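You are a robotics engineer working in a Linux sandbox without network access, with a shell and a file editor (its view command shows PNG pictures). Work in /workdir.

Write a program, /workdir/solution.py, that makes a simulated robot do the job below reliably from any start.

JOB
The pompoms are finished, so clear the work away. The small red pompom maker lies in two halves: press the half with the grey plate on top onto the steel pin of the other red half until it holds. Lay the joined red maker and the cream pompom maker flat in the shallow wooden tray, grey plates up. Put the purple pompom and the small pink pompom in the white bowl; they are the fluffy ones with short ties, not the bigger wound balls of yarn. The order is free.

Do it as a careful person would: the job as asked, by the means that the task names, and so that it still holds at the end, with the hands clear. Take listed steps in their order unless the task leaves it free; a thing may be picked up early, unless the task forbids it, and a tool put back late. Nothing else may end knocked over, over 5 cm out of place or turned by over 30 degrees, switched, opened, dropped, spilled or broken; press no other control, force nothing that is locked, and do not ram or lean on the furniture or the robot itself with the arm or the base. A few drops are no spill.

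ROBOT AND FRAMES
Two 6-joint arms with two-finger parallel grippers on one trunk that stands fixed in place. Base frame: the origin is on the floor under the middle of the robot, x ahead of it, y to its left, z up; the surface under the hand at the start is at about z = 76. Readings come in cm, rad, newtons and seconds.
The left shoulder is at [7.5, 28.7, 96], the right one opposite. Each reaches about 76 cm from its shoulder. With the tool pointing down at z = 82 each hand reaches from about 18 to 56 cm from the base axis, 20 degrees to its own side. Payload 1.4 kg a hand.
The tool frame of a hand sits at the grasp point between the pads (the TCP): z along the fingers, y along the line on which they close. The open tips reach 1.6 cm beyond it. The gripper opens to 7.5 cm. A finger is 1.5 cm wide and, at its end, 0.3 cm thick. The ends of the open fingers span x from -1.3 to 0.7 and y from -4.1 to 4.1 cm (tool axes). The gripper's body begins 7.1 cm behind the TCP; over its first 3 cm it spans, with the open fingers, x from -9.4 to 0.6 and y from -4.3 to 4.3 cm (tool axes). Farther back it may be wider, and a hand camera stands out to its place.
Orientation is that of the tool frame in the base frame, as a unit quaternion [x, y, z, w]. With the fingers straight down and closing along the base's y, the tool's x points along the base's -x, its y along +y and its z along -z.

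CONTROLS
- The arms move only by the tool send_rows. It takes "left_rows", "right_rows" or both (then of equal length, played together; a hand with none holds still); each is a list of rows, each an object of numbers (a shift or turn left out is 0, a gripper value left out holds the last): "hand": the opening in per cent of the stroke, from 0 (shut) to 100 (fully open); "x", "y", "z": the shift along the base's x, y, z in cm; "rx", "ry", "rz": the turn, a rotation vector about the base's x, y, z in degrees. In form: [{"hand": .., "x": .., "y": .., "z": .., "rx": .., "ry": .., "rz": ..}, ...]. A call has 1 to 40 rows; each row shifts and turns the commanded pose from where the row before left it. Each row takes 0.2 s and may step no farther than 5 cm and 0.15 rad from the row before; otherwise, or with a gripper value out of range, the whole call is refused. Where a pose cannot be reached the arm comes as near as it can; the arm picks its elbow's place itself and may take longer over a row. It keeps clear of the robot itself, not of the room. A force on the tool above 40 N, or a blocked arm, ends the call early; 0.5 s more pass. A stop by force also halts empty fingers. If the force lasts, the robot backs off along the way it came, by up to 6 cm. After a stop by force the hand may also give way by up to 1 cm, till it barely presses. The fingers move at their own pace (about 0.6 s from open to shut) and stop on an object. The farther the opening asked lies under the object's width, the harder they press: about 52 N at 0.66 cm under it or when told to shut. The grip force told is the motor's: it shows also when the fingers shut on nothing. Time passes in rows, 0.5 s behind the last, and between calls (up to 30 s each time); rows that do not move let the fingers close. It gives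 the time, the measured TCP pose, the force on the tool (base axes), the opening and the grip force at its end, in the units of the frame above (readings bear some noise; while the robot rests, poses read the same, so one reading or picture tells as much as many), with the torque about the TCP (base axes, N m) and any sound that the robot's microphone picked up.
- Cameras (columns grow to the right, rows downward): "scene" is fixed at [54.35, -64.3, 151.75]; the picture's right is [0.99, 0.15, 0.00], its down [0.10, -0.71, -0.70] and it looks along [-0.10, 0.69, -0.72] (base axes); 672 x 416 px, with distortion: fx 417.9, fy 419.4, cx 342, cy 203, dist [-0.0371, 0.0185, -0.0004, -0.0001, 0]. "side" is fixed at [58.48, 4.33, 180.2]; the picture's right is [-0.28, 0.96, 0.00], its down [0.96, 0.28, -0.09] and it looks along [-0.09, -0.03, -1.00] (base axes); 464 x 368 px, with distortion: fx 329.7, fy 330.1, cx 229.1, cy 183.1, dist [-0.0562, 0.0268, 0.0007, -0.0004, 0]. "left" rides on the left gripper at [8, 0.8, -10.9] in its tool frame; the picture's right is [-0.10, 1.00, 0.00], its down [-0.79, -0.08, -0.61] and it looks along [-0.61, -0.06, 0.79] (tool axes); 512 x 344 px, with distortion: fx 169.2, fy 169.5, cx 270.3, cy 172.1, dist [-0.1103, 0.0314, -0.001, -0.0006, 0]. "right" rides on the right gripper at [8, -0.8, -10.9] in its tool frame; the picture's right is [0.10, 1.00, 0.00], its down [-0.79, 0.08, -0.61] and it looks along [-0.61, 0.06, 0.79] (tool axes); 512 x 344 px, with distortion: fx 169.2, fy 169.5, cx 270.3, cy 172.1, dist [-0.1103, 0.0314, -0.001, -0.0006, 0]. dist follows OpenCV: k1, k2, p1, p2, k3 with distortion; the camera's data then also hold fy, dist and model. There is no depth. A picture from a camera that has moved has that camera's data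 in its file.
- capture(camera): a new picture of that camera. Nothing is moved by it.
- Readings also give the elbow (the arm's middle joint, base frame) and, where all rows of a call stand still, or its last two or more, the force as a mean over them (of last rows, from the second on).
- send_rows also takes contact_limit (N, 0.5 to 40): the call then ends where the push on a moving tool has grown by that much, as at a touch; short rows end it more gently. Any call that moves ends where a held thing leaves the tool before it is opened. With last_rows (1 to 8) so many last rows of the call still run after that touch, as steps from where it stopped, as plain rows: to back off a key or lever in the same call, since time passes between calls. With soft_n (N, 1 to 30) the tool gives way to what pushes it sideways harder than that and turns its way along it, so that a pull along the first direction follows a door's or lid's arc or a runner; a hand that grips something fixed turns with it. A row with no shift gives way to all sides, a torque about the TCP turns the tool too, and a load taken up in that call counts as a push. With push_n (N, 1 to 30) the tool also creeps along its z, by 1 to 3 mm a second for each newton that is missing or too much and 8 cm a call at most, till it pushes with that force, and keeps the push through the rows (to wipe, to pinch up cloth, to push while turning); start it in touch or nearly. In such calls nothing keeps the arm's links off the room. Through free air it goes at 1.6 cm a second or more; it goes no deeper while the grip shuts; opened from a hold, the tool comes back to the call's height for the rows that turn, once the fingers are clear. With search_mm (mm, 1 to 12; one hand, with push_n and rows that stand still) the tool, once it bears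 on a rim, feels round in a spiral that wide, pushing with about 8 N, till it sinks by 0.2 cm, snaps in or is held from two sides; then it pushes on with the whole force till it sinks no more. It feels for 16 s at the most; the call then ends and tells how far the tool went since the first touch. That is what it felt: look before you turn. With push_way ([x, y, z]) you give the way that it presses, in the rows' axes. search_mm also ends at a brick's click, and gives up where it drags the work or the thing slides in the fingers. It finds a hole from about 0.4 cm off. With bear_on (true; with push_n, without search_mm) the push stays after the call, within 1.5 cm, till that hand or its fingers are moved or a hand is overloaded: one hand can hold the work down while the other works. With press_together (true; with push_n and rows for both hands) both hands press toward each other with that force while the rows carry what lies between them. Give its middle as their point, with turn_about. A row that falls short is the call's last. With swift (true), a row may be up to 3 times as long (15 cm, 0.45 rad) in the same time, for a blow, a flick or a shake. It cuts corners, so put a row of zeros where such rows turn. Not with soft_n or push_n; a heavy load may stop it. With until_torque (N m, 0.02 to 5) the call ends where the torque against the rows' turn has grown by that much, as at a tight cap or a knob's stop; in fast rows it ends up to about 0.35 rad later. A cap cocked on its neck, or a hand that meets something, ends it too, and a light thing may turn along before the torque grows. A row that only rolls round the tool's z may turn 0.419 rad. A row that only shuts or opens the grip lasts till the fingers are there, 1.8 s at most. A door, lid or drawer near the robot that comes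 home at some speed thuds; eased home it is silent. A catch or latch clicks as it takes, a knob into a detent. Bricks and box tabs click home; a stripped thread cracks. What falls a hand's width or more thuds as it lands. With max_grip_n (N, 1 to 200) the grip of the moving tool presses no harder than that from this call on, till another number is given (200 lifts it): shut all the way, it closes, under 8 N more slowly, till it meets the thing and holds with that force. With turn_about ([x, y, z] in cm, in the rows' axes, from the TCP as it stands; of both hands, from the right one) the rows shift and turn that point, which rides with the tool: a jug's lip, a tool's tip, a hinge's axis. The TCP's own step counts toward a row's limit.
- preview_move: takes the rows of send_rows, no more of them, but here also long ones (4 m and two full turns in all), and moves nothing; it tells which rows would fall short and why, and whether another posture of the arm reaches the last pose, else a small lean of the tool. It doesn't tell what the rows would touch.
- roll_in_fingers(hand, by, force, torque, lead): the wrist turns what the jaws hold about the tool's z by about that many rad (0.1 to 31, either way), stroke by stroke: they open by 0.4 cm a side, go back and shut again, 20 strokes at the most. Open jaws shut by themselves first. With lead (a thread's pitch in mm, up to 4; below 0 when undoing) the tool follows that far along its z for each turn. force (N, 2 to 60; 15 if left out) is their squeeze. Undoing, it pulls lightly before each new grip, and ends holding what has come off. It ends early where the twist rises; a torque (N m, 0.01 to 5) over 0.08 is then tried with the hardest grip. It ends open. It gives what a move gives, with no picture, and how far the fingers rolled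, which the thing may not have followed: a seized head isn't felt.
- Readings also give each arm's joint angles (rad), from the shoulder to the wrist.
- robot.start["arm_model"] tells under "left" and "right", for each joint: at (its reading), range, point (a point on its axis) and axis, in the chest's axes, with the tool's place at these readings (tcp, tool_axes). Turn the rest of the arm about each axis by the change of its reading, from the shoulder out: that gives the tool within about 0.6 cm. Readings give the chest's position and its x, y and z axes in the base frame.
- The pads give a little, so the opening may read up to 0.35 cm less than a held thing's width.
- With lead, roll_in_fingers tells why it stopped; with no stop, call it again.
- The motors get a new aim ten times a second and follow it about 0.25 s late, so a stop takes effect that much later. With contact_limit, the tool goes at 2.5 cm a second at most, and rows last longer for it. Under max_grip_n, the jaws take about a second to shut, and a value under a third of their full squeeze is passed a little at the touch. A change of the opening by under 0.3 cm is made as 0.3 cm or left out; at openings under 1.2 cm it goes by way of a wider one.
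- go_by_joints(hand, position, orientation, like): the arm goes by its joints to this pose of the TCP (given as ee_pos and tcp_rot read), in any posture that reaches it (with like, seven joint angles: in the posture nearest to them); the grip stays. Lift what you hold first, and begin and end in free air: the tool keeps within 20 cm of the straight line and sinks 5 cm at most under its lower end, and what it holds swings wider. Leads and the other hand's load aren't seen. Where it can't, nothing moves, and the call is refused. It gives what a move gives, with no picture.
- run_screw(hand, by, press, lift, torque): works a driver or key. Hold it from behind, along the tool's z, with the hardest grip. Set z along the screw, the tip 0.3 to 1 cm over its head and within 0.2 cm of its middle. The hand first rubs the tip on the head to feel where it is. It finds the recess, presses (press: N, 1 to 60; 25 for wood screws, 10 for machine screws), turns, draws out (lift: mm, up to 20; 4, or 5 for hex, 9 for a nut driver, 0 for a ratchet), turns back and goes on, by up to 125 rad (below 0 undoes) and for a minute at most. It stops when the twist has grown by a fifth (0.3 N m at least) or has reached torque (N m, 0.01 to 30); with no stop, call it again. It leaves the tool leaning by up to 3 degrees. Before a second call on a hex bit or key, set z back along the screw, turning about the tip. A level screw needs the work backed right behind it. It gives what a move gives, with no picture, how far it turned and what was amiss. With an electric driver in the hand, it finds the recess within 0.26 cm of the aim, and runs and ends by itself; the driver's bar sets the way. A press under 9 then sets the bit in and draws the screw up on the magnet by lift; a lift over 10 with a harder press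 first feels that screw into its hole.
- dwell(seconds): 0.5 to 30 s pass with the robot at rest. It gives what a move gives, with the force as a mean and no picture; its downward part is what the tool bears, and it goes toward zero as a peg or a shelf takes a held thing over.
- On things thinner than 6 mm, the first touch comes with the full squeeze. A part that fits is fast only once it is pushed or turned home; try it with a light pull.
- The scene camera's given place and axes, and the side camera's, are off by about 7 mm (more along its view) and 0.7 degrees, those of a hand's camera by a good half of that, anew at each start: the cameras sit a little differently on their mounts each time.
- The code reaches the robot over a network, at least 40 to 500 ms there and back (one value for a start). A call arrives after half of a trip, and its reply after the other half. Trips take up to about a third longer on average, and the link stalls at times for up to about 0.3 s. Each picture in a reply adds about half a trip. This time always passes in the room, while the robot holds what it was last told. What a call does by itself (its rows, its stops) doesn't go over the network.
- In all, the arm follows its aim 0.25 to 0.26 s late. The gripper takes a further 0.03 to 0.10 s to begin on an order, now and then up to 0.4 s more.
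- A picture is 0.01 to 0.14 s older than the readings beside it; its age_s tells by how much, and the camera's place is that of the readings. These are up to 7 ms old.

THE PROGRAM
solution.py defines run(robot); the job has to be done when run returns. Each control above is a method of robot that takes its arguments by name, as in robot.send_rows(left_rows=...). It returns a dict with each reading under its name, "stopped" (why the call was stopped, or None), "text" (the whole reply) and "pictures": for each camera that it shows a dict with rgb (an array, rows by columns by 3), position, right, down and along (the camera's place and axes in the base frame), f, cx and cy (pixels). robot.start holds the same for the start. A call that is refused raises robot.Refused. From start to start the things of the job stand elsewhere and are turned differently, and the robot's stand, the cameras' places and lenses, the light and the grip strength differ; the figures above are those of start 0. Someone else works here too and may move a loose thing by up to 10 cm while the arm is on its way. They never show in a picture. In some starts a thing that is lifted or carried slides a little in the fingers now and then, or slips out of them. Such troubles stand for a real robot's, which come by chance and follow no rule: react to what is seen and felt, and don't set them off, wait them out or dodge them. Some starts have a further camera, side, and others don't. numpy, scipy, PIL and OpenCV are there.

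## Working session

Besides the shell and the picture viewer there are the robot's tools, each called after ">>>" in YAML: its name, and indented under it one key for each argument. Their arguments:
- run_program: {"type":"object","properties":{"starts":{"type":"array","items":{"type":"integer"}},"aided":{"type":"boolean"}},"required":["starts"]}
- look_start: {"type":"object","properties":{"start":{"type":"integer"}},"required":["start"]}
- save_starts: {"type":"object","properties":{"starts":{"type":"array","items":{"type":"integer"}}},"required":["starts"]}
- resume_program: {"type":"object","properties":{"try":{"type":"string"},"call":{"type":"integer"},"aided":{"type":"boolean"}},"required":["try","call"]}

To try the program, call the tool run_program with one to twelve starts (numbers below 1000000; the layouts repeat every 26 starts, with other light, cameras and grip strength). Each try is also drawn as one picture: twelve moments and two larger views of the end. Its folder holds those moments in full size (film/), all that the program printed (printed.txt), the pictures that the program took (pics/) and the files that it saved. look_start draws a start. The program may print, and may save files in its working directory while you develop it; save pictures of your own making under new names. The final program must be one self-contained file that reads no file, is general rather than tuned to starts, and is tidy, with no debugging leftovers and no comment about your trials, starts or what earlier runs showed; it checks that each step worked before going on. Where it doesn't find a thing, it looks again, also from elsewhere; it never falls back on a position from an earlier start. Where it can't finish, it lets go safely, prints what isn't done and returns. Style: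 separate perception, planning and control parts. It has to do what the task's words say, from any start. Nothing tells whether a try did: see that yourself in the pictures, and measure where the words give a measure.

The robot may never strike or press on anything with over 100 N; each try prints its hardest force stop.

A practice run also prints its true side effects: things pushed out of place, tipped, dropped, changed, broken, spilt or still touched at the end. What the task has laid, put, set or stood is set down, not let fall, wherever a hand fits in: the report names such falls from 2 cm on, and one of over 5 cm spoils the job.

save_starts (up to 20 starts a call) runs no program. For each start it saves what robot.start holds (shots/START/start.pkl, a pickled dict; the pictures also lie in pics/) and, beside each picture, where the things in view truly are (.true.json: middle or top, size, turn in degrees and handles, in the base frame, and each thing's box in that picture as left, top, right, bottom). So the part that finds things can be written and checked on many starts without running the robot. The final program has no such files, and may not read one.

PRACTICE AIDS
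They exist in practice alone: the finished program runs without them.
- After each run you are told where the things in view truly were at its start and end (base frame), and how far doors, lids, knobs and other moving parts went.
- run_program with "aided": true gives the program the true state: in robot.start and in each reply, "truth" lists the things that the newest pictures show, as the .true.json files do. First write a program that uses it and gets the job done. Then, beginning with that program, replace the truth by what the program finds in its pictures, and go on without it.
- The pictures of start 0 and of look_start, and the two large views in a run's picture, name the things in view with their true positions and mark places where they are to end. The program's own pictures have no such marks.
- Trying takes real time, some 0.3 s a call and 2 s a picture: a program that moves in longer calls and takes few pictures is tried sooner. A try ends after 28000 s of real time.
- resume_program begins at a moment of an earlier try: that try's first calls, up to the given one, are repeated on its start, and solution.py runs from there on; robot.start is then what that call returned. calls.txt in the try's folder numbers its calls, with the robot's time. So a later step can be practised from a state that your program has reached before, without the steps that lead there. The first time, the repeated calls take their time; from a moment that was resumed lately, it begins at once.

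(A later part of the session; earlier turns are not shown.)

```bash
cd /workdir && cat src/e_control.py src/f_job.py
```

```text
# ========================================================================================================= control

class Setback(Exception):
    """A step has not worked out, so the job has to look again and try anew."""


def rows_between(start, goal, stride):
    shift, turn = goal.pos - start.pos, rotation_vector(goal.rot @ start.rot.T)
    count = 1 + int(max(length(shift) / stride, length(turn) / 0.13))
    step = np.r_[shift, np.degrees(turn)] / count
    return [dict(zip(("x", "y", "z", "rx", "ry", "rz"), step.tolist())) for _ in range(count)]


class Arm:
    """One arm. Its joints are soft, so it is steered by its readings; its camera shows how far these are tilted."""

    def __init__(self, robot, side):
        self.robot, self.side = robot, side
        self.reach = Reach(robot.start, side)
        self.reading = robot.start
        self.skew = np.eye(3)
        self.command = self.pose
        picture = robot.start["pictures"].get(side) or self.picture()
        self.mount = find_mount(picture, self.pose, self.opening)
        self.rest = self.reach.pose(24.0, 0.75 * np.sign(self.reach.base[1]), TABLE_Z + 22, 0.3)
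        self.load, self.hold = None, None

    @property
    def pose(self):
        rot = Rotation.from_quat(self.reading[f"{self.side}_tcp_rot"]).as_matrix()
        return Pose(self.skew @ rot, np.array(self.reading[f"{self.side}_ee_pos"], float))

    @property
    def opening(self):
        return self.reading[f"{self.side}_grip_width"]

    @property
    def force(self):
        return np.array(self.reading[f"{self.side}_contact_force"], float)

    @property
    def load_pose(self):
        return self.pose @ self.hold.inverse()

    def picture(self):
        return self.robot.capture(camera=self.side)["pictures"][self.side]

    def look(self):
        return View(self.picture(), self.pose, self.mount, self.opening)

    def level(self, turn):
        """Take the tool to be turned so much from where it was thought to be."""
        self.skew, self.command = turn @ self.skew, self.command.turned(turn)

    def send(self, rows, **options):
        self.reading = self.robot.send_rows(**{f"{self.side}_rows": rows}, **options)
        if self.reading["stopped"]:
            self.command = self.pose
        return self.reading["stopped"]

    def follow(self, poses, stride=2.5):
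        rows = []
        for pose in poses:
            rows += rows_between(self.command.turned(self.skew.T), pose.turned(self.skew.T), stride)
            self.command = pose
        for first in range(0, len(rows), 40):
            stopped = self.send(rows[first:first + 40])
            if stopped:
                raise Setback(f"the {self.side} arm was stopped: {stopped}")

    def nudge(self, shift, turn=(0.0, 0.0, 0.0), stride=1.5):
        self.follow([self.command.turned(rotation(turn)).shifted(shift)], stride)

    def approach(self, target, tolerance=0.25, tries=5):
        """Go straight to a pose close by, and correct till the readings agree with it."""
        for gain in [1.0] + [0.7] * tries:
            shift, turn = target.pos - self.pose.pos, rotation_vector(target.rot @ self.pose.rot.T)
            if length(shift * [1, 1, 0.5]) < tolerance and length(turn) < 0.02:
                break
            self.nudge(gain * shift, gain * turn)
            if length(self.command.pos - self.pose.pos) > 3.0:
                self.follow([self.pose])
                raise Setback(f"the {self.side} arm does not follow")

    def rise(self, height):
        self.nudge((height + min(1.0, height)) * UP, stride=1.2)

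    def lower(self, target, step=0.3, give=0.6):
        """Sink to the target in short steps that hold the course, but no farther once something bears the hand."""
        idle = -1.0
        while idle < give:
            miss = target.pos - self.pose.pos
            if miss[2] > -0.04:
                return
            down = np.clip(-miss[2], 0.12, step)
            self.nudge(np.r_[0.5 * miss[:2].clip(-0.3, 0.3), -down])
            sunk = target.pos[2] - miss[2] - self.pose.pos[2]
            idle = 0.0 if sunk > 0.5 * down else idle + down - sunk
        self.nudge(give * UP)

    def travel(self, goal, world):
        """Swing over to the goal, clear of all things; with a load no higher than that takes."""
        self.command, self.skew = self.command.turned(self.skew.T), np.eye(3)
        points = hand_points(self.opening)
        if self.load:
            points = np.vstack([points, self.hold.inverse()(body_points(self.load))])
        obstacles = without(world, self.load)
        self.follow(plan_route(self.reach, self.pose, goal, points, obstacles, 2.3 if self.load else 4.0),
                    stride=2.2 if self.load else 4.0)

    def park(self, world):
        if apart(self.pose, self.rest) > 4:
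            self.travel(self.rest, world)

    def open(self, width=FULL_OPENING):
        self.send([{"hand": 100 * width / FULL_OPENING}], max_grip_n=200)
        self.load, self.hold = None, None

    def shut(self, force):
        self.send([{"hand": 0}, {"x": 0.0}, {"x": 0.0}], max_grip_n=force)

    def press_down(self, most):
        """Press harder step by step, on the spot, till something snaps; then ease off. Tell whether it snapped."""
        eased, spot, snapped = self.command, self.pose, False
        while not snapped and self.force[2] < most and self.pose.pos[2] - self.command.pos[2] < 10:
            turn = rotation_vector(spot.rot @ self.pose.rot.T)
            self.nudge(np.r_[0.7 * (spot.pos - self.pose.pos)[:2], -0.5], 0.7 * turn)
            snapped = "snap" in self.reading["text"]
        self.follow([eased.shifted((self.pose.pos[2] - spot.pos[2]) * UP)], stride=1.0)
        return snapped


# ========================================================================================================= the job

MAKER_GRIP, POMPOM_GRIP, PRESS = 40.0, 10.0, 32.0
MOST_SETBACKS = 6


def is_near(pose, other):
    return length(pose.pos - other.pos) < 3.0 and length(rotation_vector(pose.rot @ other.rot.T)) < 0.3


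def is_home(kind, pose, home):
    local = home.inverse()(pose.pos)
    if HOMES[kind] is TRAY:
        return (np.abs(local[:2]) < TRAY_INNER - 2).all()
    return length(local[:2]) < 5.0


class Job:
    def __init__(self, robot):
        self.robot = robot
        self.arms = {side: Arm(robot, side) for side in SIDES}
        self.reaches = {side: arm.reach for side, arm in self.arms.items()}
        self.cameras = [name for name in ("scene", "side") if name in robot.start["pictures"]]
        self.world, self.bareness = {}, None
        self.joined = False
        self.stowed = {}
        self.doubted = []
        self.setbacks = Counter()

    # ---- looking

    def loose_things(self):
        red = [RED_MAKER] if self.joined else [PLATE_HALF, PIN_HALF]
        return [kind for kind in red + [CREAM_MAKER, PURPLE_POMPOM, PINK_POMPOM] if kind not in self.stowed]

    def credit(self, kind, pose):
        """How far to believe a sighting: less out of reach, far from the last one, or where a close look failed."""
        reach = min(reach.distance(pose.pos) for reach in self.reaches.values())
        moved = apart(pose, self.world[kind]) if kind in self.world else 0.0
        doubts = sum(other is kind and apart(pose, place) < 5 for other, place in self.doubted)
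        return ramp(reach, 84, 74) * (1.0 if moved < 18 else 0.7) * 0.8 ** doubts

    def settle_on(self, kind, pose):
        self.world[kind] = pose
        self.world.update({thing: pose @ local for thing, local in self.stowed.items() if HOMES[thing] is kind})

    def find_in(self, views, kinds):
        """Note where these things are, and give those that the views do not show."""
        missing = []
        for kind in kinds:
            pose = most_likely(views, [search(view, kind) for view in views], partial(self.credit, kind))
            if pose is None:
                missing.append(kind)
            else:
                self.settle_on(kind, Pose.flat(*pose.pos[:2], TABLE_Z, pose.yaw))
        return missing

    def survey(self, needed):
        """Look over the table with the arms out of the way; look for what is needed with the hands as well."""
        for arm in self.arms.values():
            arm.park(self.world)
        views = [View(self.robot.capture(camera=name)["pictures"][name]) for name in self.cameras]
        self.bareness = bareness(views)
        missing = [kind for kind in self.find_in(views, [TRAY, BOWL] + self.loose_things()) if kind in needed]
        for arm in self.arms.values():
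            for lookout in lookouts(arm.reach):
                if missing:
                    arm.travel(lookout, self.world)
                    missing = self.find_in([arm.look()], missing)
            arm.park(self.world)
        if missing:
            raise Setback(f"the {missing[0].name} is not to be seen")

    def watch(self, arm):
        """A picture from the hand, in which any load is checked, and the parts of it that the load hides."""
        view = arm.look()
        if not arm.load:
            return view, ()
        kind, hold = arm.load, find_hold(view, arm.load, arm.hold) if arm.opening > 0.3 else None
        if hold is None:
            raise Setback(f"the {kind.name} is not in the hand")
        arm.hold = hold
        return view, cover(view, kind, arm.load_pose)

    def inspect(self, arm, kind):
        """Find the thing from close by, level the hand by it, and correct the places of its neighbours."""
        view, hidden = self.watch(arm)
        hidden = [*hidden, *(hull for thing in self.stowed if HOMES[thing] is kind
                             for hull in cover(view, thing, self.world[thing]))]
        sighting = find_near(view, kind, self.world[kind], hidden)
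        if sighting is None:
            self.doubted.append((kind, self.world[kind]))
            raise Setback(f"the {kind.name} is not where it was seen")
        self.settle_on(kind, sighting.pose)
        if kind.form != "pompom":
            view.level(sighting.turn)
            arm.level(sighting.turn)
        for other, pose in without(self.world, kind, arm.load, *self.stowed).items():
            if apart(pose, arm.pose) < 14 + max(other.radius, other.half_length):
                sighting = refind(view, other, pose, hidden)
                if sighting.score > 0.45:
                    self.settle_on(other, sighting.pose)

    # ---- taking and putting

    def hover_over(self, errand):
        """Bring a hand over the thing, planning anew after each close look till it is where the plan wants it."""
        kind, arm = errand.kind, None
        for _ in range(5):
            transfer = errand.plan(self.reaches, self.world, arm and arm.pose.shifted(-HOVER * UP))
            if transfer.side is None:
                break
            hover = (self.world[kind] @ transfer.hold).shifted(HOVER * UP)
            if arm is self.arms[transfer.side] and is_near(arm.pose, hover):
                return arm, transfer.hold
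            if arm and arm is not self.arms[transfer.side]:
                arm.park(self.world)
            arm = self.arms[transfer.side]
            arm.open()
            arm.travel(hover, self.world)
            self.inspect(arm, kind)
        raise Setback(f"there is no good way to take the {kind.name}")

    def take(self, errand):
        kind = errand.kind
        arm, hold = self.hover_over(errand)
        for height in (min(kind.height, 3.5) + 0.7, 1.2):
            expected = self.world[kind]
            arm.approach((expected @ hold).shifted(height * UP))
            self.inspect(arm, kind)
            if apart(self.world[kind], expected) > 1.5 or abs(wrap(self.world[kind].yaw - expected.yaw)) > 0.3:
                raise Setback(f"the {kind.name} has moved")
        grasp = self.world[kind] @ hold
        arm.approach(grasp.shifted(0.8 * UP), tolerance=0.2)
        arm.lower(grasp)
        arm.shut(MAKER_GRIP if kind.form == "maker" else POMPOM_GRIP)
        if kind.form == "maker" and abs(arm.opening - 2 * kind.radius) > 0.6:
            raise Setback(f"the fingers have missed the ring of the {kind.name}")
        arm.load, arm.hold = kind, self.world[kind].inverse() @ arm.pose
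        arm.rise(2.0)
        self.watch(arm)
        return arm

    def carry(self, arm, errand):
        """Bring the load over its berth, planning anew after each close look, and give the placement."""
        for visit in range(5):
            berths = errand.berths(self.world)
            placement = plan_placement(arm.reach, self.world, arm.load, arm.hold, berths, arm.pose if visit else None)
            if placement.tool is None:
                break
            top = self.world[berths.host](berths.host.height * UP)[2] if berths.host else TABLE_Z
            hover = placement.tool.shifted((top + 2.3 - placement.berth.pos[2]) * UP)
            if berths.host is PIN_HALF:
                hover = hover.shifted(-3.5 * np.cross(hover.rot[:, 1], -UP))
            if visit and is_near(arm.pose, hover):
                return placement
            arm.travel(hover, self.world)
            if berths.host:
                self.inspect(arm, berths.host)
            else:
                self.watch(arm)
        raise Setback(f"there is no good way to put the {arm.load.name} down")

    def let_go(self, arm):
        kind = arm.load
        self.world[kind] = Pose.flat(*(arm.load_pose(kind.middle) - kind.middle), arm.load_pose.yaw)
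        arm.open(loose_opening(kind))
        arm.rise(HOVER)
        arm.open()

    def put(self, arm, errand):
        placement = self.carry(arm, errand)
        arm.approach(placement.tool.shifted((arm.pose.pos[2] - placement.tool.pos[2]) * UP), tolerance=0.4)
        arm.approach(placement.tool.shifted(1.0 * UP))
        self.watch(arm)
        arm.lower(placement.tool.shifted(-0.3 * UP) if errand.kind.form == "maker" else placement.tool)
        self.let_go(arm)

    # ---- joining

    def measure_join(self, arm):
        """Where the held half is in the frame of the pin half beneath it."""
        view, _ = self.watch(arm)
        match = find_beneath(view, self.world[PIN_HALF], arm.load_pose)
        if match.score < 0.45:
            return None
        self.world[PIN_HALF] = match.pose
        return match.pose.inverse() @ arm.load_pose

    def over_pin(self, arm, height):
        """The tool pose that has the held half in line with the pin half, so high above it."""
        pin = self.world[PIN_HALF]
        yaw = np.pi * round(wrap(arm.load_pose.yaw - pin.yaw) / np.pi)
        return pin @ Pose.flat(0, 0, height, yaw) @ arm.hold

    def thread(self, arm):
        """Lower the held half on to the pin, and tell whether the pin has gone in."""
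        for _ in range(4):
            arm.approach(self.over_pin(arm, PIN_TOP + 0.4), tolerance=0.06, tries=9)
            place = self.measure_join(arm)
            if place is None:
                return False
            if length(place.pos[:2]) < 0.1:
                break
        arm.lower(self.over_pin(arm, JOINED_LIFT - 0.8), step=0.2)
        place = self.measure_join(arm)
        return place is not None and place.pos[2] < JOINED_LIFT + 0.4 and length(place.pos[:2]) < 0.3

    def holds_on(self, arm):
        """Lift the held half, and tell whether the pin half has left the table with it."""
        arm.approach(arm.pose.shifted(2.0 * UP), tolerance=0.4)
        view, _ = self.watch(arm)
        match = find_beneath(view, self.world[PIN_HALF], arm.load_pose)
        return match.score < 0.45 or length(match.pose.pos - arm.load_pose.pos) < JOINED_LIFT + 0.6

    def join(self, arm, errand):
        for _ in range(4):
            self.carry(arm, errand)
            if self.thread(arm):
                arm.press_down(PRESS)
                seated = arm.pose
                if self.holds_on(arm):
                    arm.lower(seated.shifted(-0.2 * UP))
                    self.let_go(arm)
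                    del self.world[PLATE_HALF]
                    self.world[RED_MAKER], self.joined = self.world.pop(PIN_HALF), True
                    return
            arm.rise(2.0)
        raise Setback("the halves will not join")

    # ---- the whole

    def confirm(self, arm, kind):
        """Look whether the thing lies in its home, and note it as put away if so."""
        home = HOMES[kind]
        self.inspect(arm, home)
        self.inspect(arm, kind)
        if is_home(kind, self.world[kind], self.world[home]):
            self.stowed[kind] = self.world[home].inverse() @ self.world[kind]

    def advance(self, kind):
        self.survey([kind, HOMES.get(kind, PIN_HALF)])
        errand = choose_errand(self.reaches, self.world, kind, self.bareness)
        if errand is None:
            raise Setback(f"the {kind.name} is out of reach")
        arm = self.take(errand)
        if errand.taker:
            self.put(arm, errand)
            self.setbacks[kind] += 0.5
        elif kind is PLATE_HALF:
            self.join(arm, errand)
        else:
            self.put(arm, errand)
            self.confirm(arm, kind)

    def recover(self):
        """Set down what the hands still hold, and lift them clear."""
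        for arm in self.arms.values():
            if arm.load:
                with suppress(Setback):
                    self.watch(arm)
                    self.put(arm, Errand(arm.load, arm.reach, self.bareness))
            with suppress(Setback):
                if arm.pose.pos[2] < TABLE_Z + HOVER:
                    arm.open(min(FULL_OPENING, arm.opening + 1.5))
                    arm.rise(HOVER)
                arm.open()

    def work(self):
        while True:
            open_tasks = [kind for kind in self.loose_things()
                          if kind is not PIN_HALF and self.setbacks[kind] < MOST_SETBACKS]
            if not open_tasks:
                break
            try:
                self.advance(open_tasks[0])
            except Setback as setback:
                print(f"Trying again: {setback}.")
                self.setbacks[open_tasks[0]] += 1
                self.recover()
        for arm in self.arms.values():
            arm.park(self.world)


def run(robot):
    job = Job(robot)
    job.work()
    print("Not done:", [kind.name for kind in job.loose_things()])
```

```bash
cd /workdir && cat dev/trace.py dev/show.py dev/util.py dev/build.sh dev/ed.py dev/t14.py dev/t3.py dev/t5.py; ls; ls runs 2>/dev/null | head -20
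```

```text
# ---------------------------------------------------------------- dev tracing
import pickle, time, traceback
np.set_printoptions(precision=2, suppress=True, linewidth=200)
LOG = []; TRUTH = {}; CALLS = [0]
def _truth(r):
    for t in r.get('truth') or []:
        n = t['name']; k = None
        if n == 'pompom maker' and t['size'][0] < 8: k = 'pin'
        elif n == 'pompom maker half' and t['size'][0] < 8: k = 'half'
        elif n == 'pompom maker half' and t['size'][0] < 10.5: k = 'cream'
        elif n == 'wooden tray' and 'centre' in t: k = 'tray'
        elif n == 'bowl': k = 'bowl'
        elif n == 'pompom':
            c = np.array(t['corners']); k = 'purple' if np.linalg.norm(c[0] - c[2]) > 5.4 else 'pink'
        if k: TRUTH[k] = t
KEY = {PIN_HALF: 'pin', PLATE_HALF: 'half', RED_MAKER: 'pin', CREAM_MAKER: 'cream', TRAY: 'tray', BOWL: 'bowl', PURPLE_POMPOM: 'purple', PINK_POMPOM: 'pink'}
SHORT = {**KEY, RED_MAKER: 'red'}
def _tp(kind):
    t = TRUTH.get(KEY[kind])
    return np.array(t.get('centre', t.get('top'))) if t else None
def _te(kind, pose):
    t = _tp(kind)
    return '' if t is None else f'err {(pose.pos - t)[:2]}'
class Spy:
    def __init__(s, robot): s.r = robot; s.start = robot.start; s.Refused = robot.Refused
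    def capture(s, camera):
        r = s.r.capture(camera=camera); CALLS[0] += 1; TRUTH.clear() if camera != 'side' else None; _truth(r)
        LOG.append(dict(call=CALLS[0], camera=camera, picture=r['pictures'][camera], truth=dict(TRUTH))); return r
    def send_rows(s, **kw):
        r = s.r.send_rows(**kw); CALLS[0] += 1
        extra = [l for l in r['text'].split('\n') if l and not l.startswith(('left_', 'right_', 'chest', 'time_s', 'left joints', 'right joints', 'truth', 'stops so far'))]
        if extra: print(f'   #{CALLS[0]} TEXT', [e[:230] for e in extra])
        return r
    def __getattr__(s, n): return getattr(s.r, n)
def _wrap(owner, name, after):
    f = getattr(owner, name) if isinstance(owner, type) else owner[name]
    def g(*a, **k):
        out = f(*a, **k); after(out, *a, **k); return out
    setattr(owner, name, g) if isinstance(owner, type) else owner.__setitem__(name, g)
MOVES = open('moves.txt', 'w')
def _sent(out, arm, rows, **k):
    r = arm.reading; s = arm.side
    print(CALLS[0], s[0], len(rows), k or '', 'pos', arm.pose.pos, 'lag', arm.pose.pos - arm.command.pos, np.degrees(rotation_vector(arm.pose.rot @ arm.command.rot.T)).round(1), 'F', r[s + '_contact_force'], 'w', arm.opening, r[s + '_grip_force'], 't', r['time_s'], file=MOVES, flush=True)
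_wrap(Arm, 'send', _sent)
_wrap(Arm, 'look', lambda v, arm: LOG[-1].update(tool=(v.tool.rot, v.tool.pos), mount=(arm.mount.rot, arm.mount.pos), opening=arm.opening, load=arm.load and SHORT[arm.load], hold=arm.hold and (arm.hold.rot, arm.hold.pos), world={SHORT[k]: (p.rot, p.pos) for k, p in JOB[0].world.items()}))
G = globals(); JOB = []
_wrap(G, 'find_near', lambda o, v, kind, e, *a: print(f'   #{CALLS[0]} p{len(LOG)-1} see', SHORT[kind], 'NONE' if o is None else f'{o.score:.2f} {o.pose.pos} d {o.pose.pos - e.pos} tilt {np.degrees(rotation_vector(o.turn))[:2].round(1)} {_te(kind, o.pose)}'))
_wrap(G, 'find_hold', lambda o, v, kind, h: print(f'   #{CALLS[0]} p{len(LOG)-1} hold', SHORT[kind], 'NONE' if o is None else f'{o.inverse().pos} d {o.inverse().pos - h.inverse().pos} turn {np.degrees(rotation_vector(o.rot.T @ h.rot)).round(1)}'))
def _beneath(m, v, pin, plate):
    rel = m.pose.inverse() @ plate; t = (_tp(PLATE_HALF) - _tp(PIN_HALF)) if 'pin' in TRUTH and 'half' in TRUTH else None
    print(f'   #{CALLS[0]} p{len(LOG)-1} beneath {m.score:.2f} rel {m.pose.rot @ rel.pos} tilt {np.degrees(rel.tilt):.1f} toolz {v.tool.pos[2]:.2f} true {t}')
_wrap(G, 'find_beneath', _beneath)
_wrap(Job, 'find_in', lambda o, job, views, kinds: print(f'#{CALLS[0]} SURVEY', ' '.join(f'{SHORT[k]}:' + ('MISSING' if k in o else f'{job.world[k].pos[:2].round(1)}' + ('' if _tp(k) is None else f'e{length((job.world[k].pos - _tp(k))[:2]):.1f}')) for k in kinds)))
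_wrap(G, 'choose_errand', lambda o, r, w, kind, b: print('ERRAND', SHORT[kind], o and (SHORT[o.kind], 'relay' if o.taker else 'direct')))
_wrap(Job, 'hover_over', lambda o, job, e: print(f'   #{CALLS[0]} grasp', o[0].side, f'lean {np.degrees(np.arccos(-o[1].rot[2, 2])):.0f} az {np.degrees(heading((job.world[e.kind] @ o[1]).rot[:, 1])) - 90:.0f}'))
_wrap(Job, 'carry', lambda o, job, arm, e: print(f'   #{CALLS[0]} place {o.berth.pos} cost {o.cost:.1f} lean {np.degrees(np.arccos(-o.tool.rot[2, 2])):.0f}'))
_wrap(Arm, 'shut', lambda o, arm, f: print(f'   #{CALLS[0]} shut w {arm.opening} F {arm.reading[arm.side + "_grip_force"]}'))
_wrap(Arm, 'lower', lambda o, arm, t, **k: print(f'   #{CALLS[0]} lowered, off {arm.pose.pos - t.pos}'))
_wrap(Arm, 'press_down', lambda o, arm, f: print(f'   #{CALLS[0]} pressed snap={o} z {arm.pose.pos[2]}'))
_wrap(Job, '__init__', lambda o, job, r: JOB.append(job))
_inspect = Job.inspect
def _ins(job, arm, kind):
    if kind is TRAY and CHEAT:
        for c in job.cameras[::-1]: job.robot.capture(camera=c); LOG[-1].update(readings={s: a.reading for s, a in job.arms.items()})
        t = TRUTH.get('tray'); view, hidden = job.watch(arm); t = TRUTH.get('tray') or t
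        find_near(view, kind, job.world[kind], hidden)
        if t: job.settle_on(TRAY, Pose.flat(*t['centre'][:2], TABLE_Z, np.radians(t['yaw'])))
    else: _inspect(job, arm, kind)
CHEAT = True
Job.inspect = _ins
_run = run
def run(robot):
    try: _run(Spy(robot))
    except Exception: traceback.print_exc(file=__import__('sys').stdout)
    finally: pickle.dump(LOG, open('log.pkl', 'wb')); print('calls', CALLS[0], 'pictures', len(LOG), 'time', JOB[0].arms['right'].reading['time_s'] if JOB else 0)
"""show.py run idx... : raw pictures (upright) side by side"""
from util import *
import glob
def load(run): return pickle.load(open(glob.glob(f'/workdir/runs/{run}*/log.pkl')[0],'rb'))
KINDS={'pin':PIN_HALF,'half':PLATE_HALF,'red':RED_MAKER,'cream':CREAM_MAKER,'tray':TRAY,'bowl':BOWL,'purple':PURPLE_POMPOM,'pink':PINK_POMPOM}
def viewof(e): return View(e['picture'],Pose(*e['tool']),Pose(*e['mount']),e['opening'],e.get('wood')) if 'tool' in e else View(e['picture'])
if __name__=='__main__':
    L=load(sys.argv[1]); ims=[]
    for i in map(int,sys.argv[2:]):
        im=L[i]['picture']['rgb'][...,::-1].copy(); im=cv2.resize(im,(768,516),interpolation=cv2.INTER_CUBIC); cv2.putText(im,f'p{i}',(5,20),0,0.7,(0,255,0),2); ims.append(im)
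    while len(ims)%2: ims.append(np.zeros_like(ims[0]))
    cv2.imwrite('/workdir/v/s.png',np.vstack([np.hstack(ims[k:k+2]) for k in range(0,len(ims),2)]))
import sys,pickle; sys.path.insert(0,'/workdir/dev'); sys.path.insert(0,'/workdir')
from lib import *; from mont import mont
cv2.setNumThreads(1); np.set_printoptions(precision=2,suppress=True,linewidth=170)
def toolof(r,side): return Pose(Rotation.from_quat(r[side+'_tcp_rot']).as_matrix(),np.array(r[side+'_ee_pos']))
def overlay(v,items,n=480,pad=12,gamma=0.75):
    uv=np.vstack([trace(v,pieces,pose).pixels for pieces,pose,_ in items]); c=(uv.min(0)+uv.max(0))/2; Z=n/(np.ptp(uv,axis=0).max()+pad)
    A=np.array([[Z,0,n/2-Z*c[0]],[0,Z,n/2-Z*c[1]]]); im=cv2.warpAffine(v.rgb[...,::-1].copy(),A,(n,n),flags=cv2.INTER_CUBIC)
    im=(255*(im/255.)**gamma).astype(np.uint8)
    for k,(pieces,pose,hid) in enumerate(items):
        o=trace(v,pieces,pose,hid)
        for a in o.pixels: cv2.circle(im,tuple(np.round(A@np.r_[a,1]).astype(int)),1,[(0,255,0),(255,255,0),(0,255,255)][k%3],-1)
    return im
#!/bin/bash
# build.sh [extra files]: solution.py = sources + extras
cd /workdir
cat src/[a-z]_*.py > dev/lib.py
cat dev/lib.py "$@" > solution.py
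def sub(path, old, new, count=1):
    path='/workdir/'+path; s=open(path).read(); assert old in s, (path, old[:70]); open(path,'w').write(s.replace(old,new,count))
def between(path, start, end, new):
    """replace from start marker up to (not including) end marker; end None = end of file"""
    path='/workdir/'+path; s=open(path).read(); a=s.index(start); b=len(s) if end is None else s.index(end,a+1); open(path,'w').write(s[:a]+new+s[b:])
from show import *
import lib
D=[(load('008'),(6,7,8)),(load('009'),(6,7,8,9,10))]
for ring,hs,disc in ((2.28,1,1.68),(2.32,1,1.68),(2.32,1.01,1.68),(2.28,1,1.65),(2.31,1,1.66)):
    ps=MakerSize(ring,3.25*hs,1.68,.54,.24,1.19,.27); pin=lower_half(ps,RED_EDGE)+PIN_HALF.shape[-3:]
    pl=upper_half(MakerSize(2.28,3.25,disc,.54,.24,1.19,.27),RED_EDGE,GREY_ON_RED); E=[]
    for L,idx in D:
        e=L[5]; v=viewof(e); ex=v.tool@Pose(*e['hold']).inverse(); m=fit_outline(v,pl,ex,near_prior(ex,.08,.4),(4,3,2,2,2)); hold=m.pose.inverse()@v.tool
        for i in idx:
            e=L[i]; v=viewof(e); plate=v.tool@hold.inverse(); p=Pose(*L[7]['world']['pin']) if i==6 else Pose(*e['world']['pin'])
            hid=[Hull(v,plate(q.points)) for q in pl if q.layer!=MARK]
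            b=fit_outline(v,pin,p,near_prior(p,0.015,0.3),(6,4,3,2,2),hid); t=np.array(e['truth']['half']['centre'])-[43,-10.3,76.8]
            d=plate.pos-b.pose.pos-t; f=along(heading(v.tool.rot[:,1])-np.pi/2); E.append([d@f,d@np.cross(UP,f),d[2]])
    E=np.array(E); print(ring,hs,disc,'mean fwd/left/up',E.mean(0),'sd',E.std(0),'holdscore',round(m.score,2),hold.inverse().pos)
print(E)
import sys,pickle,time,collections; sys.path.insert(0,'/workdir/dev'); sys.path.insert(0,'/workdir')
from lib import *; import truth; from base import parse
cv2.setNumThreads(1)
K=dict(pin=PIN_HALF,half=PLATE_HALF,cream=CREAM_MAKER,purple=PURPLE_POMPOM,pink=PINK_POMPOM,bowl=BOWL,tray=TRAY)
def one(s):
    st=pickle.load(open(f'/workdir/shots/{s}/start.pkl','rb')); o=parse(truth.things(s)); out=[]
    if 'cream' not in o: o['cream']=dict(centre=list(np.array(o['half']['centre'])+[16,18,0]),yaw=90)
    for cam in ('scene','side'):
        if cam not in st['pictures']: continue
        v=View(st['pictures'][cam])
        for k in keys:
            t0=time.time(); F=sorted(search(v,K[k]),key=lambda s:-s.score); c=np.array(o[k].get('centre',o[k].get('top')))[:2]
            good=[f for f in F if length(f.pose.pos[:2]-c)<5]; bad=[f for f in F if length(f.pose.pos[:2]-c)>=5]
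            g=good[0] if good else None
            out.append((s,cam,k,g.score if g else 0,length(g.pose.pos[:2]-c) if g else np.nan,np.degrees(wrap(g.pose.yaw-np.radians(o[k]['yaw']),np.pi)) if g and K[k].form in('maker','tray') else 0,bad[0].score if bad else 0,bad[0].pose.pos[:2].round() if bad else None,time.time()-t0))
    return out
keys=sys.argv[2].split(',') if len(sys.argv)>2 else list(K)
if __name__=='__main__':
    from multiprocessing import Pool
    R=sum(Pool(2).map(one,eval(sys.argv[1])),[])
    for k in keys:
        r=[x for x in R if x[2]==k]; P=lambda i:np.nanpercentile(np.abs([x[i] for x in r]),[0,10,50,90,100]).round(2)
        print(k,'score',P(3),'err',P(4),'yaw',P(5),'false',P(6),'t',P(8)[2])
        for x in r:
            if x[3]<x[6]+0.12 or x[3]<0.3 or abs(x[5])>15: print('    ',x[0],x[1],round(x[3],2),round(x[4],1),round(x[5]),round(x[6],2),x[7])
from util import *
import time,truth
from base import Kin,parse
st=pickle.load(open('shots/3/start.pkl','rb')); rng=np.random.default_rng(0)
for side in SIDES:
    K=Kin(st,side); R=Reach(st,side); E=[]
    for i in range(200):
        q=K.q0+rng.uniform(-1,1,6)*[1,.6,.6,.8,.8,1.5]; p,Rm=K.fk(q)
        a,_=R._angles(Rm[None],p[None]); E.append(np.minimum(a[0]-R.limits[0],R.limits[1]-a[0])-np.minimum(q-K.rng[:,0],K.rng[:,1]-q))
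    if __name__=="__main__": print(np.percentile(np.abs(E),95,axis=0).round(4).tolist())
def world_of(s):
    o=parse(truth.things(s)); W={}
    if 'cream' not in o: o['cream']=dict(centre=list(np.array(o['half']['centre'])+[16,18,0]),yaw=90)
    for k,kind in dict(pin=PIN_HALF,half=PLATE_HALF,cream=CREAM_MAKER,purple=PURPLE_POMPOM,pink=PINK_POMPOM,bowl=BOWL,tray=TRAY).items():
        W[kind]=Pose.flat(*o[k].get('centre',o[k].get('top'))[:2],76,np.radians(o[k].get('yaw',0)) if kind.form!='pompom' else 0)
    return W
def desc(t,W,kind,reaches):
    if not np.isfinite(t.cost): return '   --- none ---      '
    p=plan_placement(reaches[t.side],W,kind,t.hold,t.berths); lean=lambda x:np.degrees(np.arccos(-x.rot[2,2]))
    W[kind]=p.berth
    return f'{t.side[0]} {t.cost:4.1f} l{lean(t.hold):2.0f}/{lean(p.tool):2.0f} a{np.degrees(wrap(heading(t.hold.rot[:,1])-np.pi/2,np.pi)):4.0f}'
if __name__=='__main__':
  for s in range(26):
    st=pickle.load(open(f'shots/{s}/start.pkl','rb')); reaches={side:Reach(st,side) for side in SIDES}; W=world_of(s); out=[]; t0=time.time()
    out.append(desc(plan_transfer(reaches,W,PLATE_HALF,pin_berths(W)),W,PLATE_HALF,reaches))
    W[RED_MAKER]=W.pop(PIN_HALF); W.pop(PLATE_HALF)
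    for kind in HOMES:
        b=(tray_berths if kind.form=='maker' else bowl_berths)(W,kind)
        out.append(desc(plan_transfer(reaches,W,kind,b),W,kind,reaches))
    print(f'{s:2d}',' | '.join(out),round(time.time()-t0,1))
dev
pics
runs
shots
solution.py
src
start0
truth.py
v
003_start1
004_start1
005_start1
006_start1
006_start3
007_start3
008_start3
009_start3
```

View /workdir/start0/pics/000_scene.png

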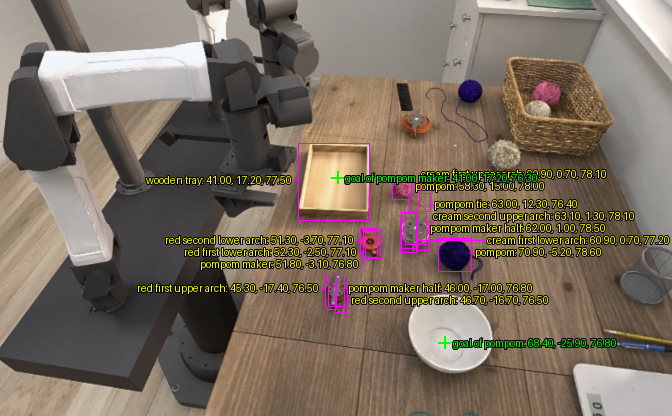

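```bash
cd /workdir && ls runs/009_start3 && cut -c1-200 runs/009_start3/printed.txt | head -90
```

```text
calls.txt
film
film.png
log.pkl
moves.txt
pics
printed.txt
solution.py
#4 SURVEY tray:[32.9 20.5]e0.6 bowl:[ 68.8 -27.2]e0.7 half:[ 40.8 -21.7]e0.4 pin:[ 42.8 -10. ]e0.4 cream:[56.9 -3.7] purple:[ 65.7 -10. ]e0.3 pink:[53.3 10.4]e0.4
ERRAND half ('half', 'direct')
   #7 p2 see half 0.83 [ 41.2  -22.18  76.06] d [ 0.43 -0.46  0.06] tilt [-3.1  0.3] err [ 0.2  -0.18]
   #7 grasp right lean 0 az -89
   #10 p3 see half 0.87 [ 41.01 -22.21  75.89] d [-0.19 -0.03 -0.17] tilt [-1.3  2. ] err [ 0.01 -0.21]
   #12 p4 see half 0.86 [ 41.08 -22.11  75.83] d [ 0.07  0.09 -0.06] tilt [ 1.  -1.2] err [ 0.08 -0.11]
   #21 lowered, off [0.21 0.01 0.03]
   #22 shut w 4.51 F 36.2
   #24 p5 hold half [-0.07  0.01  1.85] d [ 0.17 -0.    0.07] turn [-0.3 -3.5  1.2]
   #26 p6 hold half [-0.07  0.01  1.85] d [-0.  0.  0.] turn [-0.  0.  0.]
   #26 p6 see pin 0.89 [43.09 -9.83 76.12] d [0.16 0.8  0.82] tilt [ 0.7 -0.9] err [0.09 0.47]
   #26 place [43.09 -9.83 77.82] cost 0.6 lean 4
   #37 p7 hold half [-0.07  0.01  1.85] d [ 0. -0.  0.] turn [ 0. -0. -0.]
   #37 p7 beneath 0.83 rel [ 0.35 -0.35  3.01] tilt 0.2 toolz 81.06 true [ 0.5 -0.3  3.4]
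   #41 p8 hold half [-0.07  0.01  1.85] d [ 0. -0. -0.] turn [-0.  0.  0.]
   #41 p8 beneath 0.75 rel [-0.02 -0.15  2.88] tilt 0.2 toolz 80.98 true [ 0.1 -0.1  3.3]
   #52 p9 hold half [-0.07  0.01  1.85] d [ 0.  0. -0.] turn [-0.  0. -0.]
   #52 p9 beneath 0.76 rel [0.09 0.14 3.06] tilt 0.1 toolz 81.16 true [0.2 0.2 3.5]
   #62 p10 hold half [-0.07  0.01  1.85] d [ 0.  0. -0.] turn [-0.  0.  0.]
   #62 p10 beneath 0.75 rel [-0.06  0.05  3.02] tilt 0.2 toolz 81.15 true [0.1 0.1 3.4]
   #84 lowered, off [0.06 0.07 0.37]
   #85 p11 hold half [-0.07  0.01  1.85] d [ 0. -0.  0.] turn [-0. -0.  0.]
   #85 p11 beneath 0.56 rel [0.01 0.05 1.28] tilt 1.9 toolz 79.40 true [-0.1  0.   1.8]
   #92 TEXT ['heard: snap']
   #93 pressed snap=True z 79.26
   #97 p12 hold half [-0.07  0.01  1.85] d [-0. -0.  0.] turn [-0. -0.  0.]
   #97 p12 beneath 0.65 rel [-0.47  0.16  2.64] tilt 1.8 toolz 80.94 true [0.  0.  1.7]
   #100 p13 hold half [-0.07  0.01  1.85] d [-0.  0.  0.] turn [ 0.  0. -0.]
   #100 p13 see pin NONE
Trying again: the red half with the pin is not where it was seen.
   #101 p14 hold half [-0.07  0.01  1.85] d [-0.  0.  0.] turn [ 0.  0. -0.]
   #103 p15 hold half [-0.1   0.01  1.84] d [-0.03 -0.   -0.01] turn [-0.2  2.1  0.3]
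   #103 place [33. -3. 76.] cost 1.0 lean 2
   #111 p16 hold half [-0.1   0.01  1.84] d [ 0. -0. -0.] turn [ 0. -0. -0.]
   #118 lowered, off [-0.03  0.03  1.7 ]
#126 SURVEY tray:[32.9 20.5]e0.6 bowl:[ 68.8 -27.2]e0.7 half:[32.5 -3.8] pin:[34.  -2.8]e1.3 cream:[56.9 -3.7] purple:[ 65.7 -10. ]e0.2 pink:[53.3 10.4]e0.4
ERRAND half ('half', 'direct')
   #129 p19 see half 0.71 [33.35 -3.1  77.66] d [0.85 0.67 1.66] tilt [-1.1 -2.4] err [0.15 0.7 ]
   #129 grasp right lean 0 az 25
   #132 p20 see half 0.85 [33.28 -3.16 77.67] d [-0.07 -0.06  0.02] tilt [ 1.  -0.7] err [0.08 0.64]
   #134 p21 see half 0.84 [33.17 -3.13 77.63] d [-0.11  0.03 -0.04] tilt [0.4 0.2] err [-0.03  0.67]
   #138 lowered, off [-0.12 -0.05 -0.08]
   #139 shut w 4.51 F 39.0
   #141 p22 hold half [-0.   -0.    1.69] d [ 0.15 -0.07  0.01] turn [-0.   0.2  0.1]
   #143 p23 hold half [-0.   -0.    1.69] d [0. 0. 0.] turn [0. 0. 0.]
   #143 p23 see pin NONE
Trying again: the red half with the pin is not where it was seen.
   #144 p24 hold half [-0.   -0.    1.69] d [ 0. -0.  0.] turn [ 0.  0. -0.]
   #146 p25 hold half [-0.   -0.    1.69] d [ 0. -0.  0.] turn [-0. -0. -0.]
   #146 place [ 39. -12.  76.] cost 0.6 lean 0
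   #154 p26 hold half [-0.08 -0.    1.74] d [-0.07  0.    0.05] turn [-0.1  2.3  0.1]
   #161 lowered, off [0.13 0.   1.62]
#169 SURVEY tray:[32.9 20.5]e0.6 bowl:[ 68.8 -27.2]e0.7 half:[ 38.6 -12.6]e0.6 pin:[ 38.9 -12. ] cream:[56.9 -3.7] purple:[ 65.7 -10. ]e0.2 pink:[53.3 10.4]e0.4
ERRAND half ('half', 'direct')
   #172 p29 see half 0.76 [ 39.5  -11.7   77.44] d [0.92 0.86 1.44] tilt [ 0.4 -1.7] err [0.3 0.7]
   #172 grasp right lean 0 az 29
   #175 p30 see half 0.83 [ 39.29 -11.96  77.58] d [-0.21 -0.26  0.14] tilt [ 0.8 -1.7] err [0.09 0.44]
   #177 p31 see half 0.82 [ 39.15 -11.99  77.56] d [-0.14 -0.03 -0.02] tilt [-0.   0.2] err [-0.05  0.41]
   #183 lowered, off [0.02 0.   0.  ]
   #184 shut w 4.51 F 39.8
   #186 p32 hold half [-0.22 -0.    1.71] d [-0.02  0.03  0.1 ] turn [ 0.5 -0.9  0.2]
   #188 p33 hold half [-0.22 -0.    1.71] d [ 0. -0. -0.] turn [-0. -0.  0.]
   #188 p33 see pin NONE
Trying again: the red half with the pin is not where it was seen.
   #189 p34 hold half [-0.22 -0.    1.71] d [-0.  0. -0.] turn [ 0. -0.  0.]
   #191 p35 hold half [-0.22 -0.    1.71] d [-0.  0.  0.] turn [ 0. -0.  0.]
   #191 place [ 42. -21.  76.] cost 0.5 lean 1
   #198 p36 hold half [-0.23  0.01  1.72] d [-0.01  0.01  0.01] turn [-0.4  2.9 -0.2]
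   #205 lowered, off [0.15 0.07 1.53]
#213 SURVEY tray:[32.9 20.5]e0.6 bowl:[ 68.8 -27.2]e0.7 half:[ 41.7 -21.6]e0.7 pin:[ 41.9 -20.8] cream:[56.9 -3.7] purple:[ 65.7 -10. ]e0.3 pink:[53.3 10.4]e0.4
ERRAND half ('half', 'direct')
   #216 p39 see half 0.76 [ 42.54 -20.86  77.29] d [0.88 0.73 1.29] tilt [ 0.  -1.1] err [0.34 0.34]
   #216 grasp right lean 0 az 14
   #218 p40 see half 0.78 [ 42.31 -20.87  77.43] d [-0.23 -0.01  0.14] tilt [ 1.2 -1.4] err [0.11 0.33]
   #220 p41 see half 0.80 [ 42.25 -20.9   77.47] d [-0.06 -0.02  0.04] tilt [ 0.4 -0.5] err [0.05 0.3 ]
   #224 lowered, off [0.14 0.03 0.02]
   #225 shut w 4.52 F 39.2
   #227 p42 hold half [-0.13  0.02  1.7 ] d [0.06 0.05 0.08] turn [-1.  -1.   0.1]
   #229 p43 hold half [-0.13  0.02  1.7 ] d [-0.  0.  0.] turn [ 0.  0. -0.]
   #229 p43 see pin NONE
Trying again: the red half with the pin is not where it was seen.
   #230 p44 hold half [-0.13  0.02  1.7 ] d [0. 0. 0.] turn [ 0.  0. -0.]
   #232 p45 hold half [-0.13  0.02  1.7 ] d [0. 0. 0.] turn [-0. -0.  0.]
   #232 place [ 39. -12.  76.] cost 0.5 lean 1
   #239 p46 hold half [-0.2   0.01  1.74] d [-0.07 -0.01  0.04] turn [0.3 2.3 0.1]
   #246 lowered, off [0.17 0.08 1.57]
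   #247 TEXT ['stopped in row 1 (right hand): the force on the tool passed its limit at 40 N (the readings are from after the stop); the commanded pose is now the measured one']
#254 SURVEY tray:[32.9 20.5]e0.6 bowl:[ 68.8 -27.2]e0.7 half:[ 38.7 -12.6]e0.6 pin:[ 39.9 -11.5] cream:[56.9 -3.7] purple:[ 65.7 -10. ]e0.2 pink:[53.3 10.4]e0.4
ERRAND half ('half', 'direct')
   #257 p49 see half 0.73 [ 39.71 -11.8   77.55] d [1.02 0.85 1.55] tilt [ 0.5 -2.8] err [0.41 0.7 ]
```

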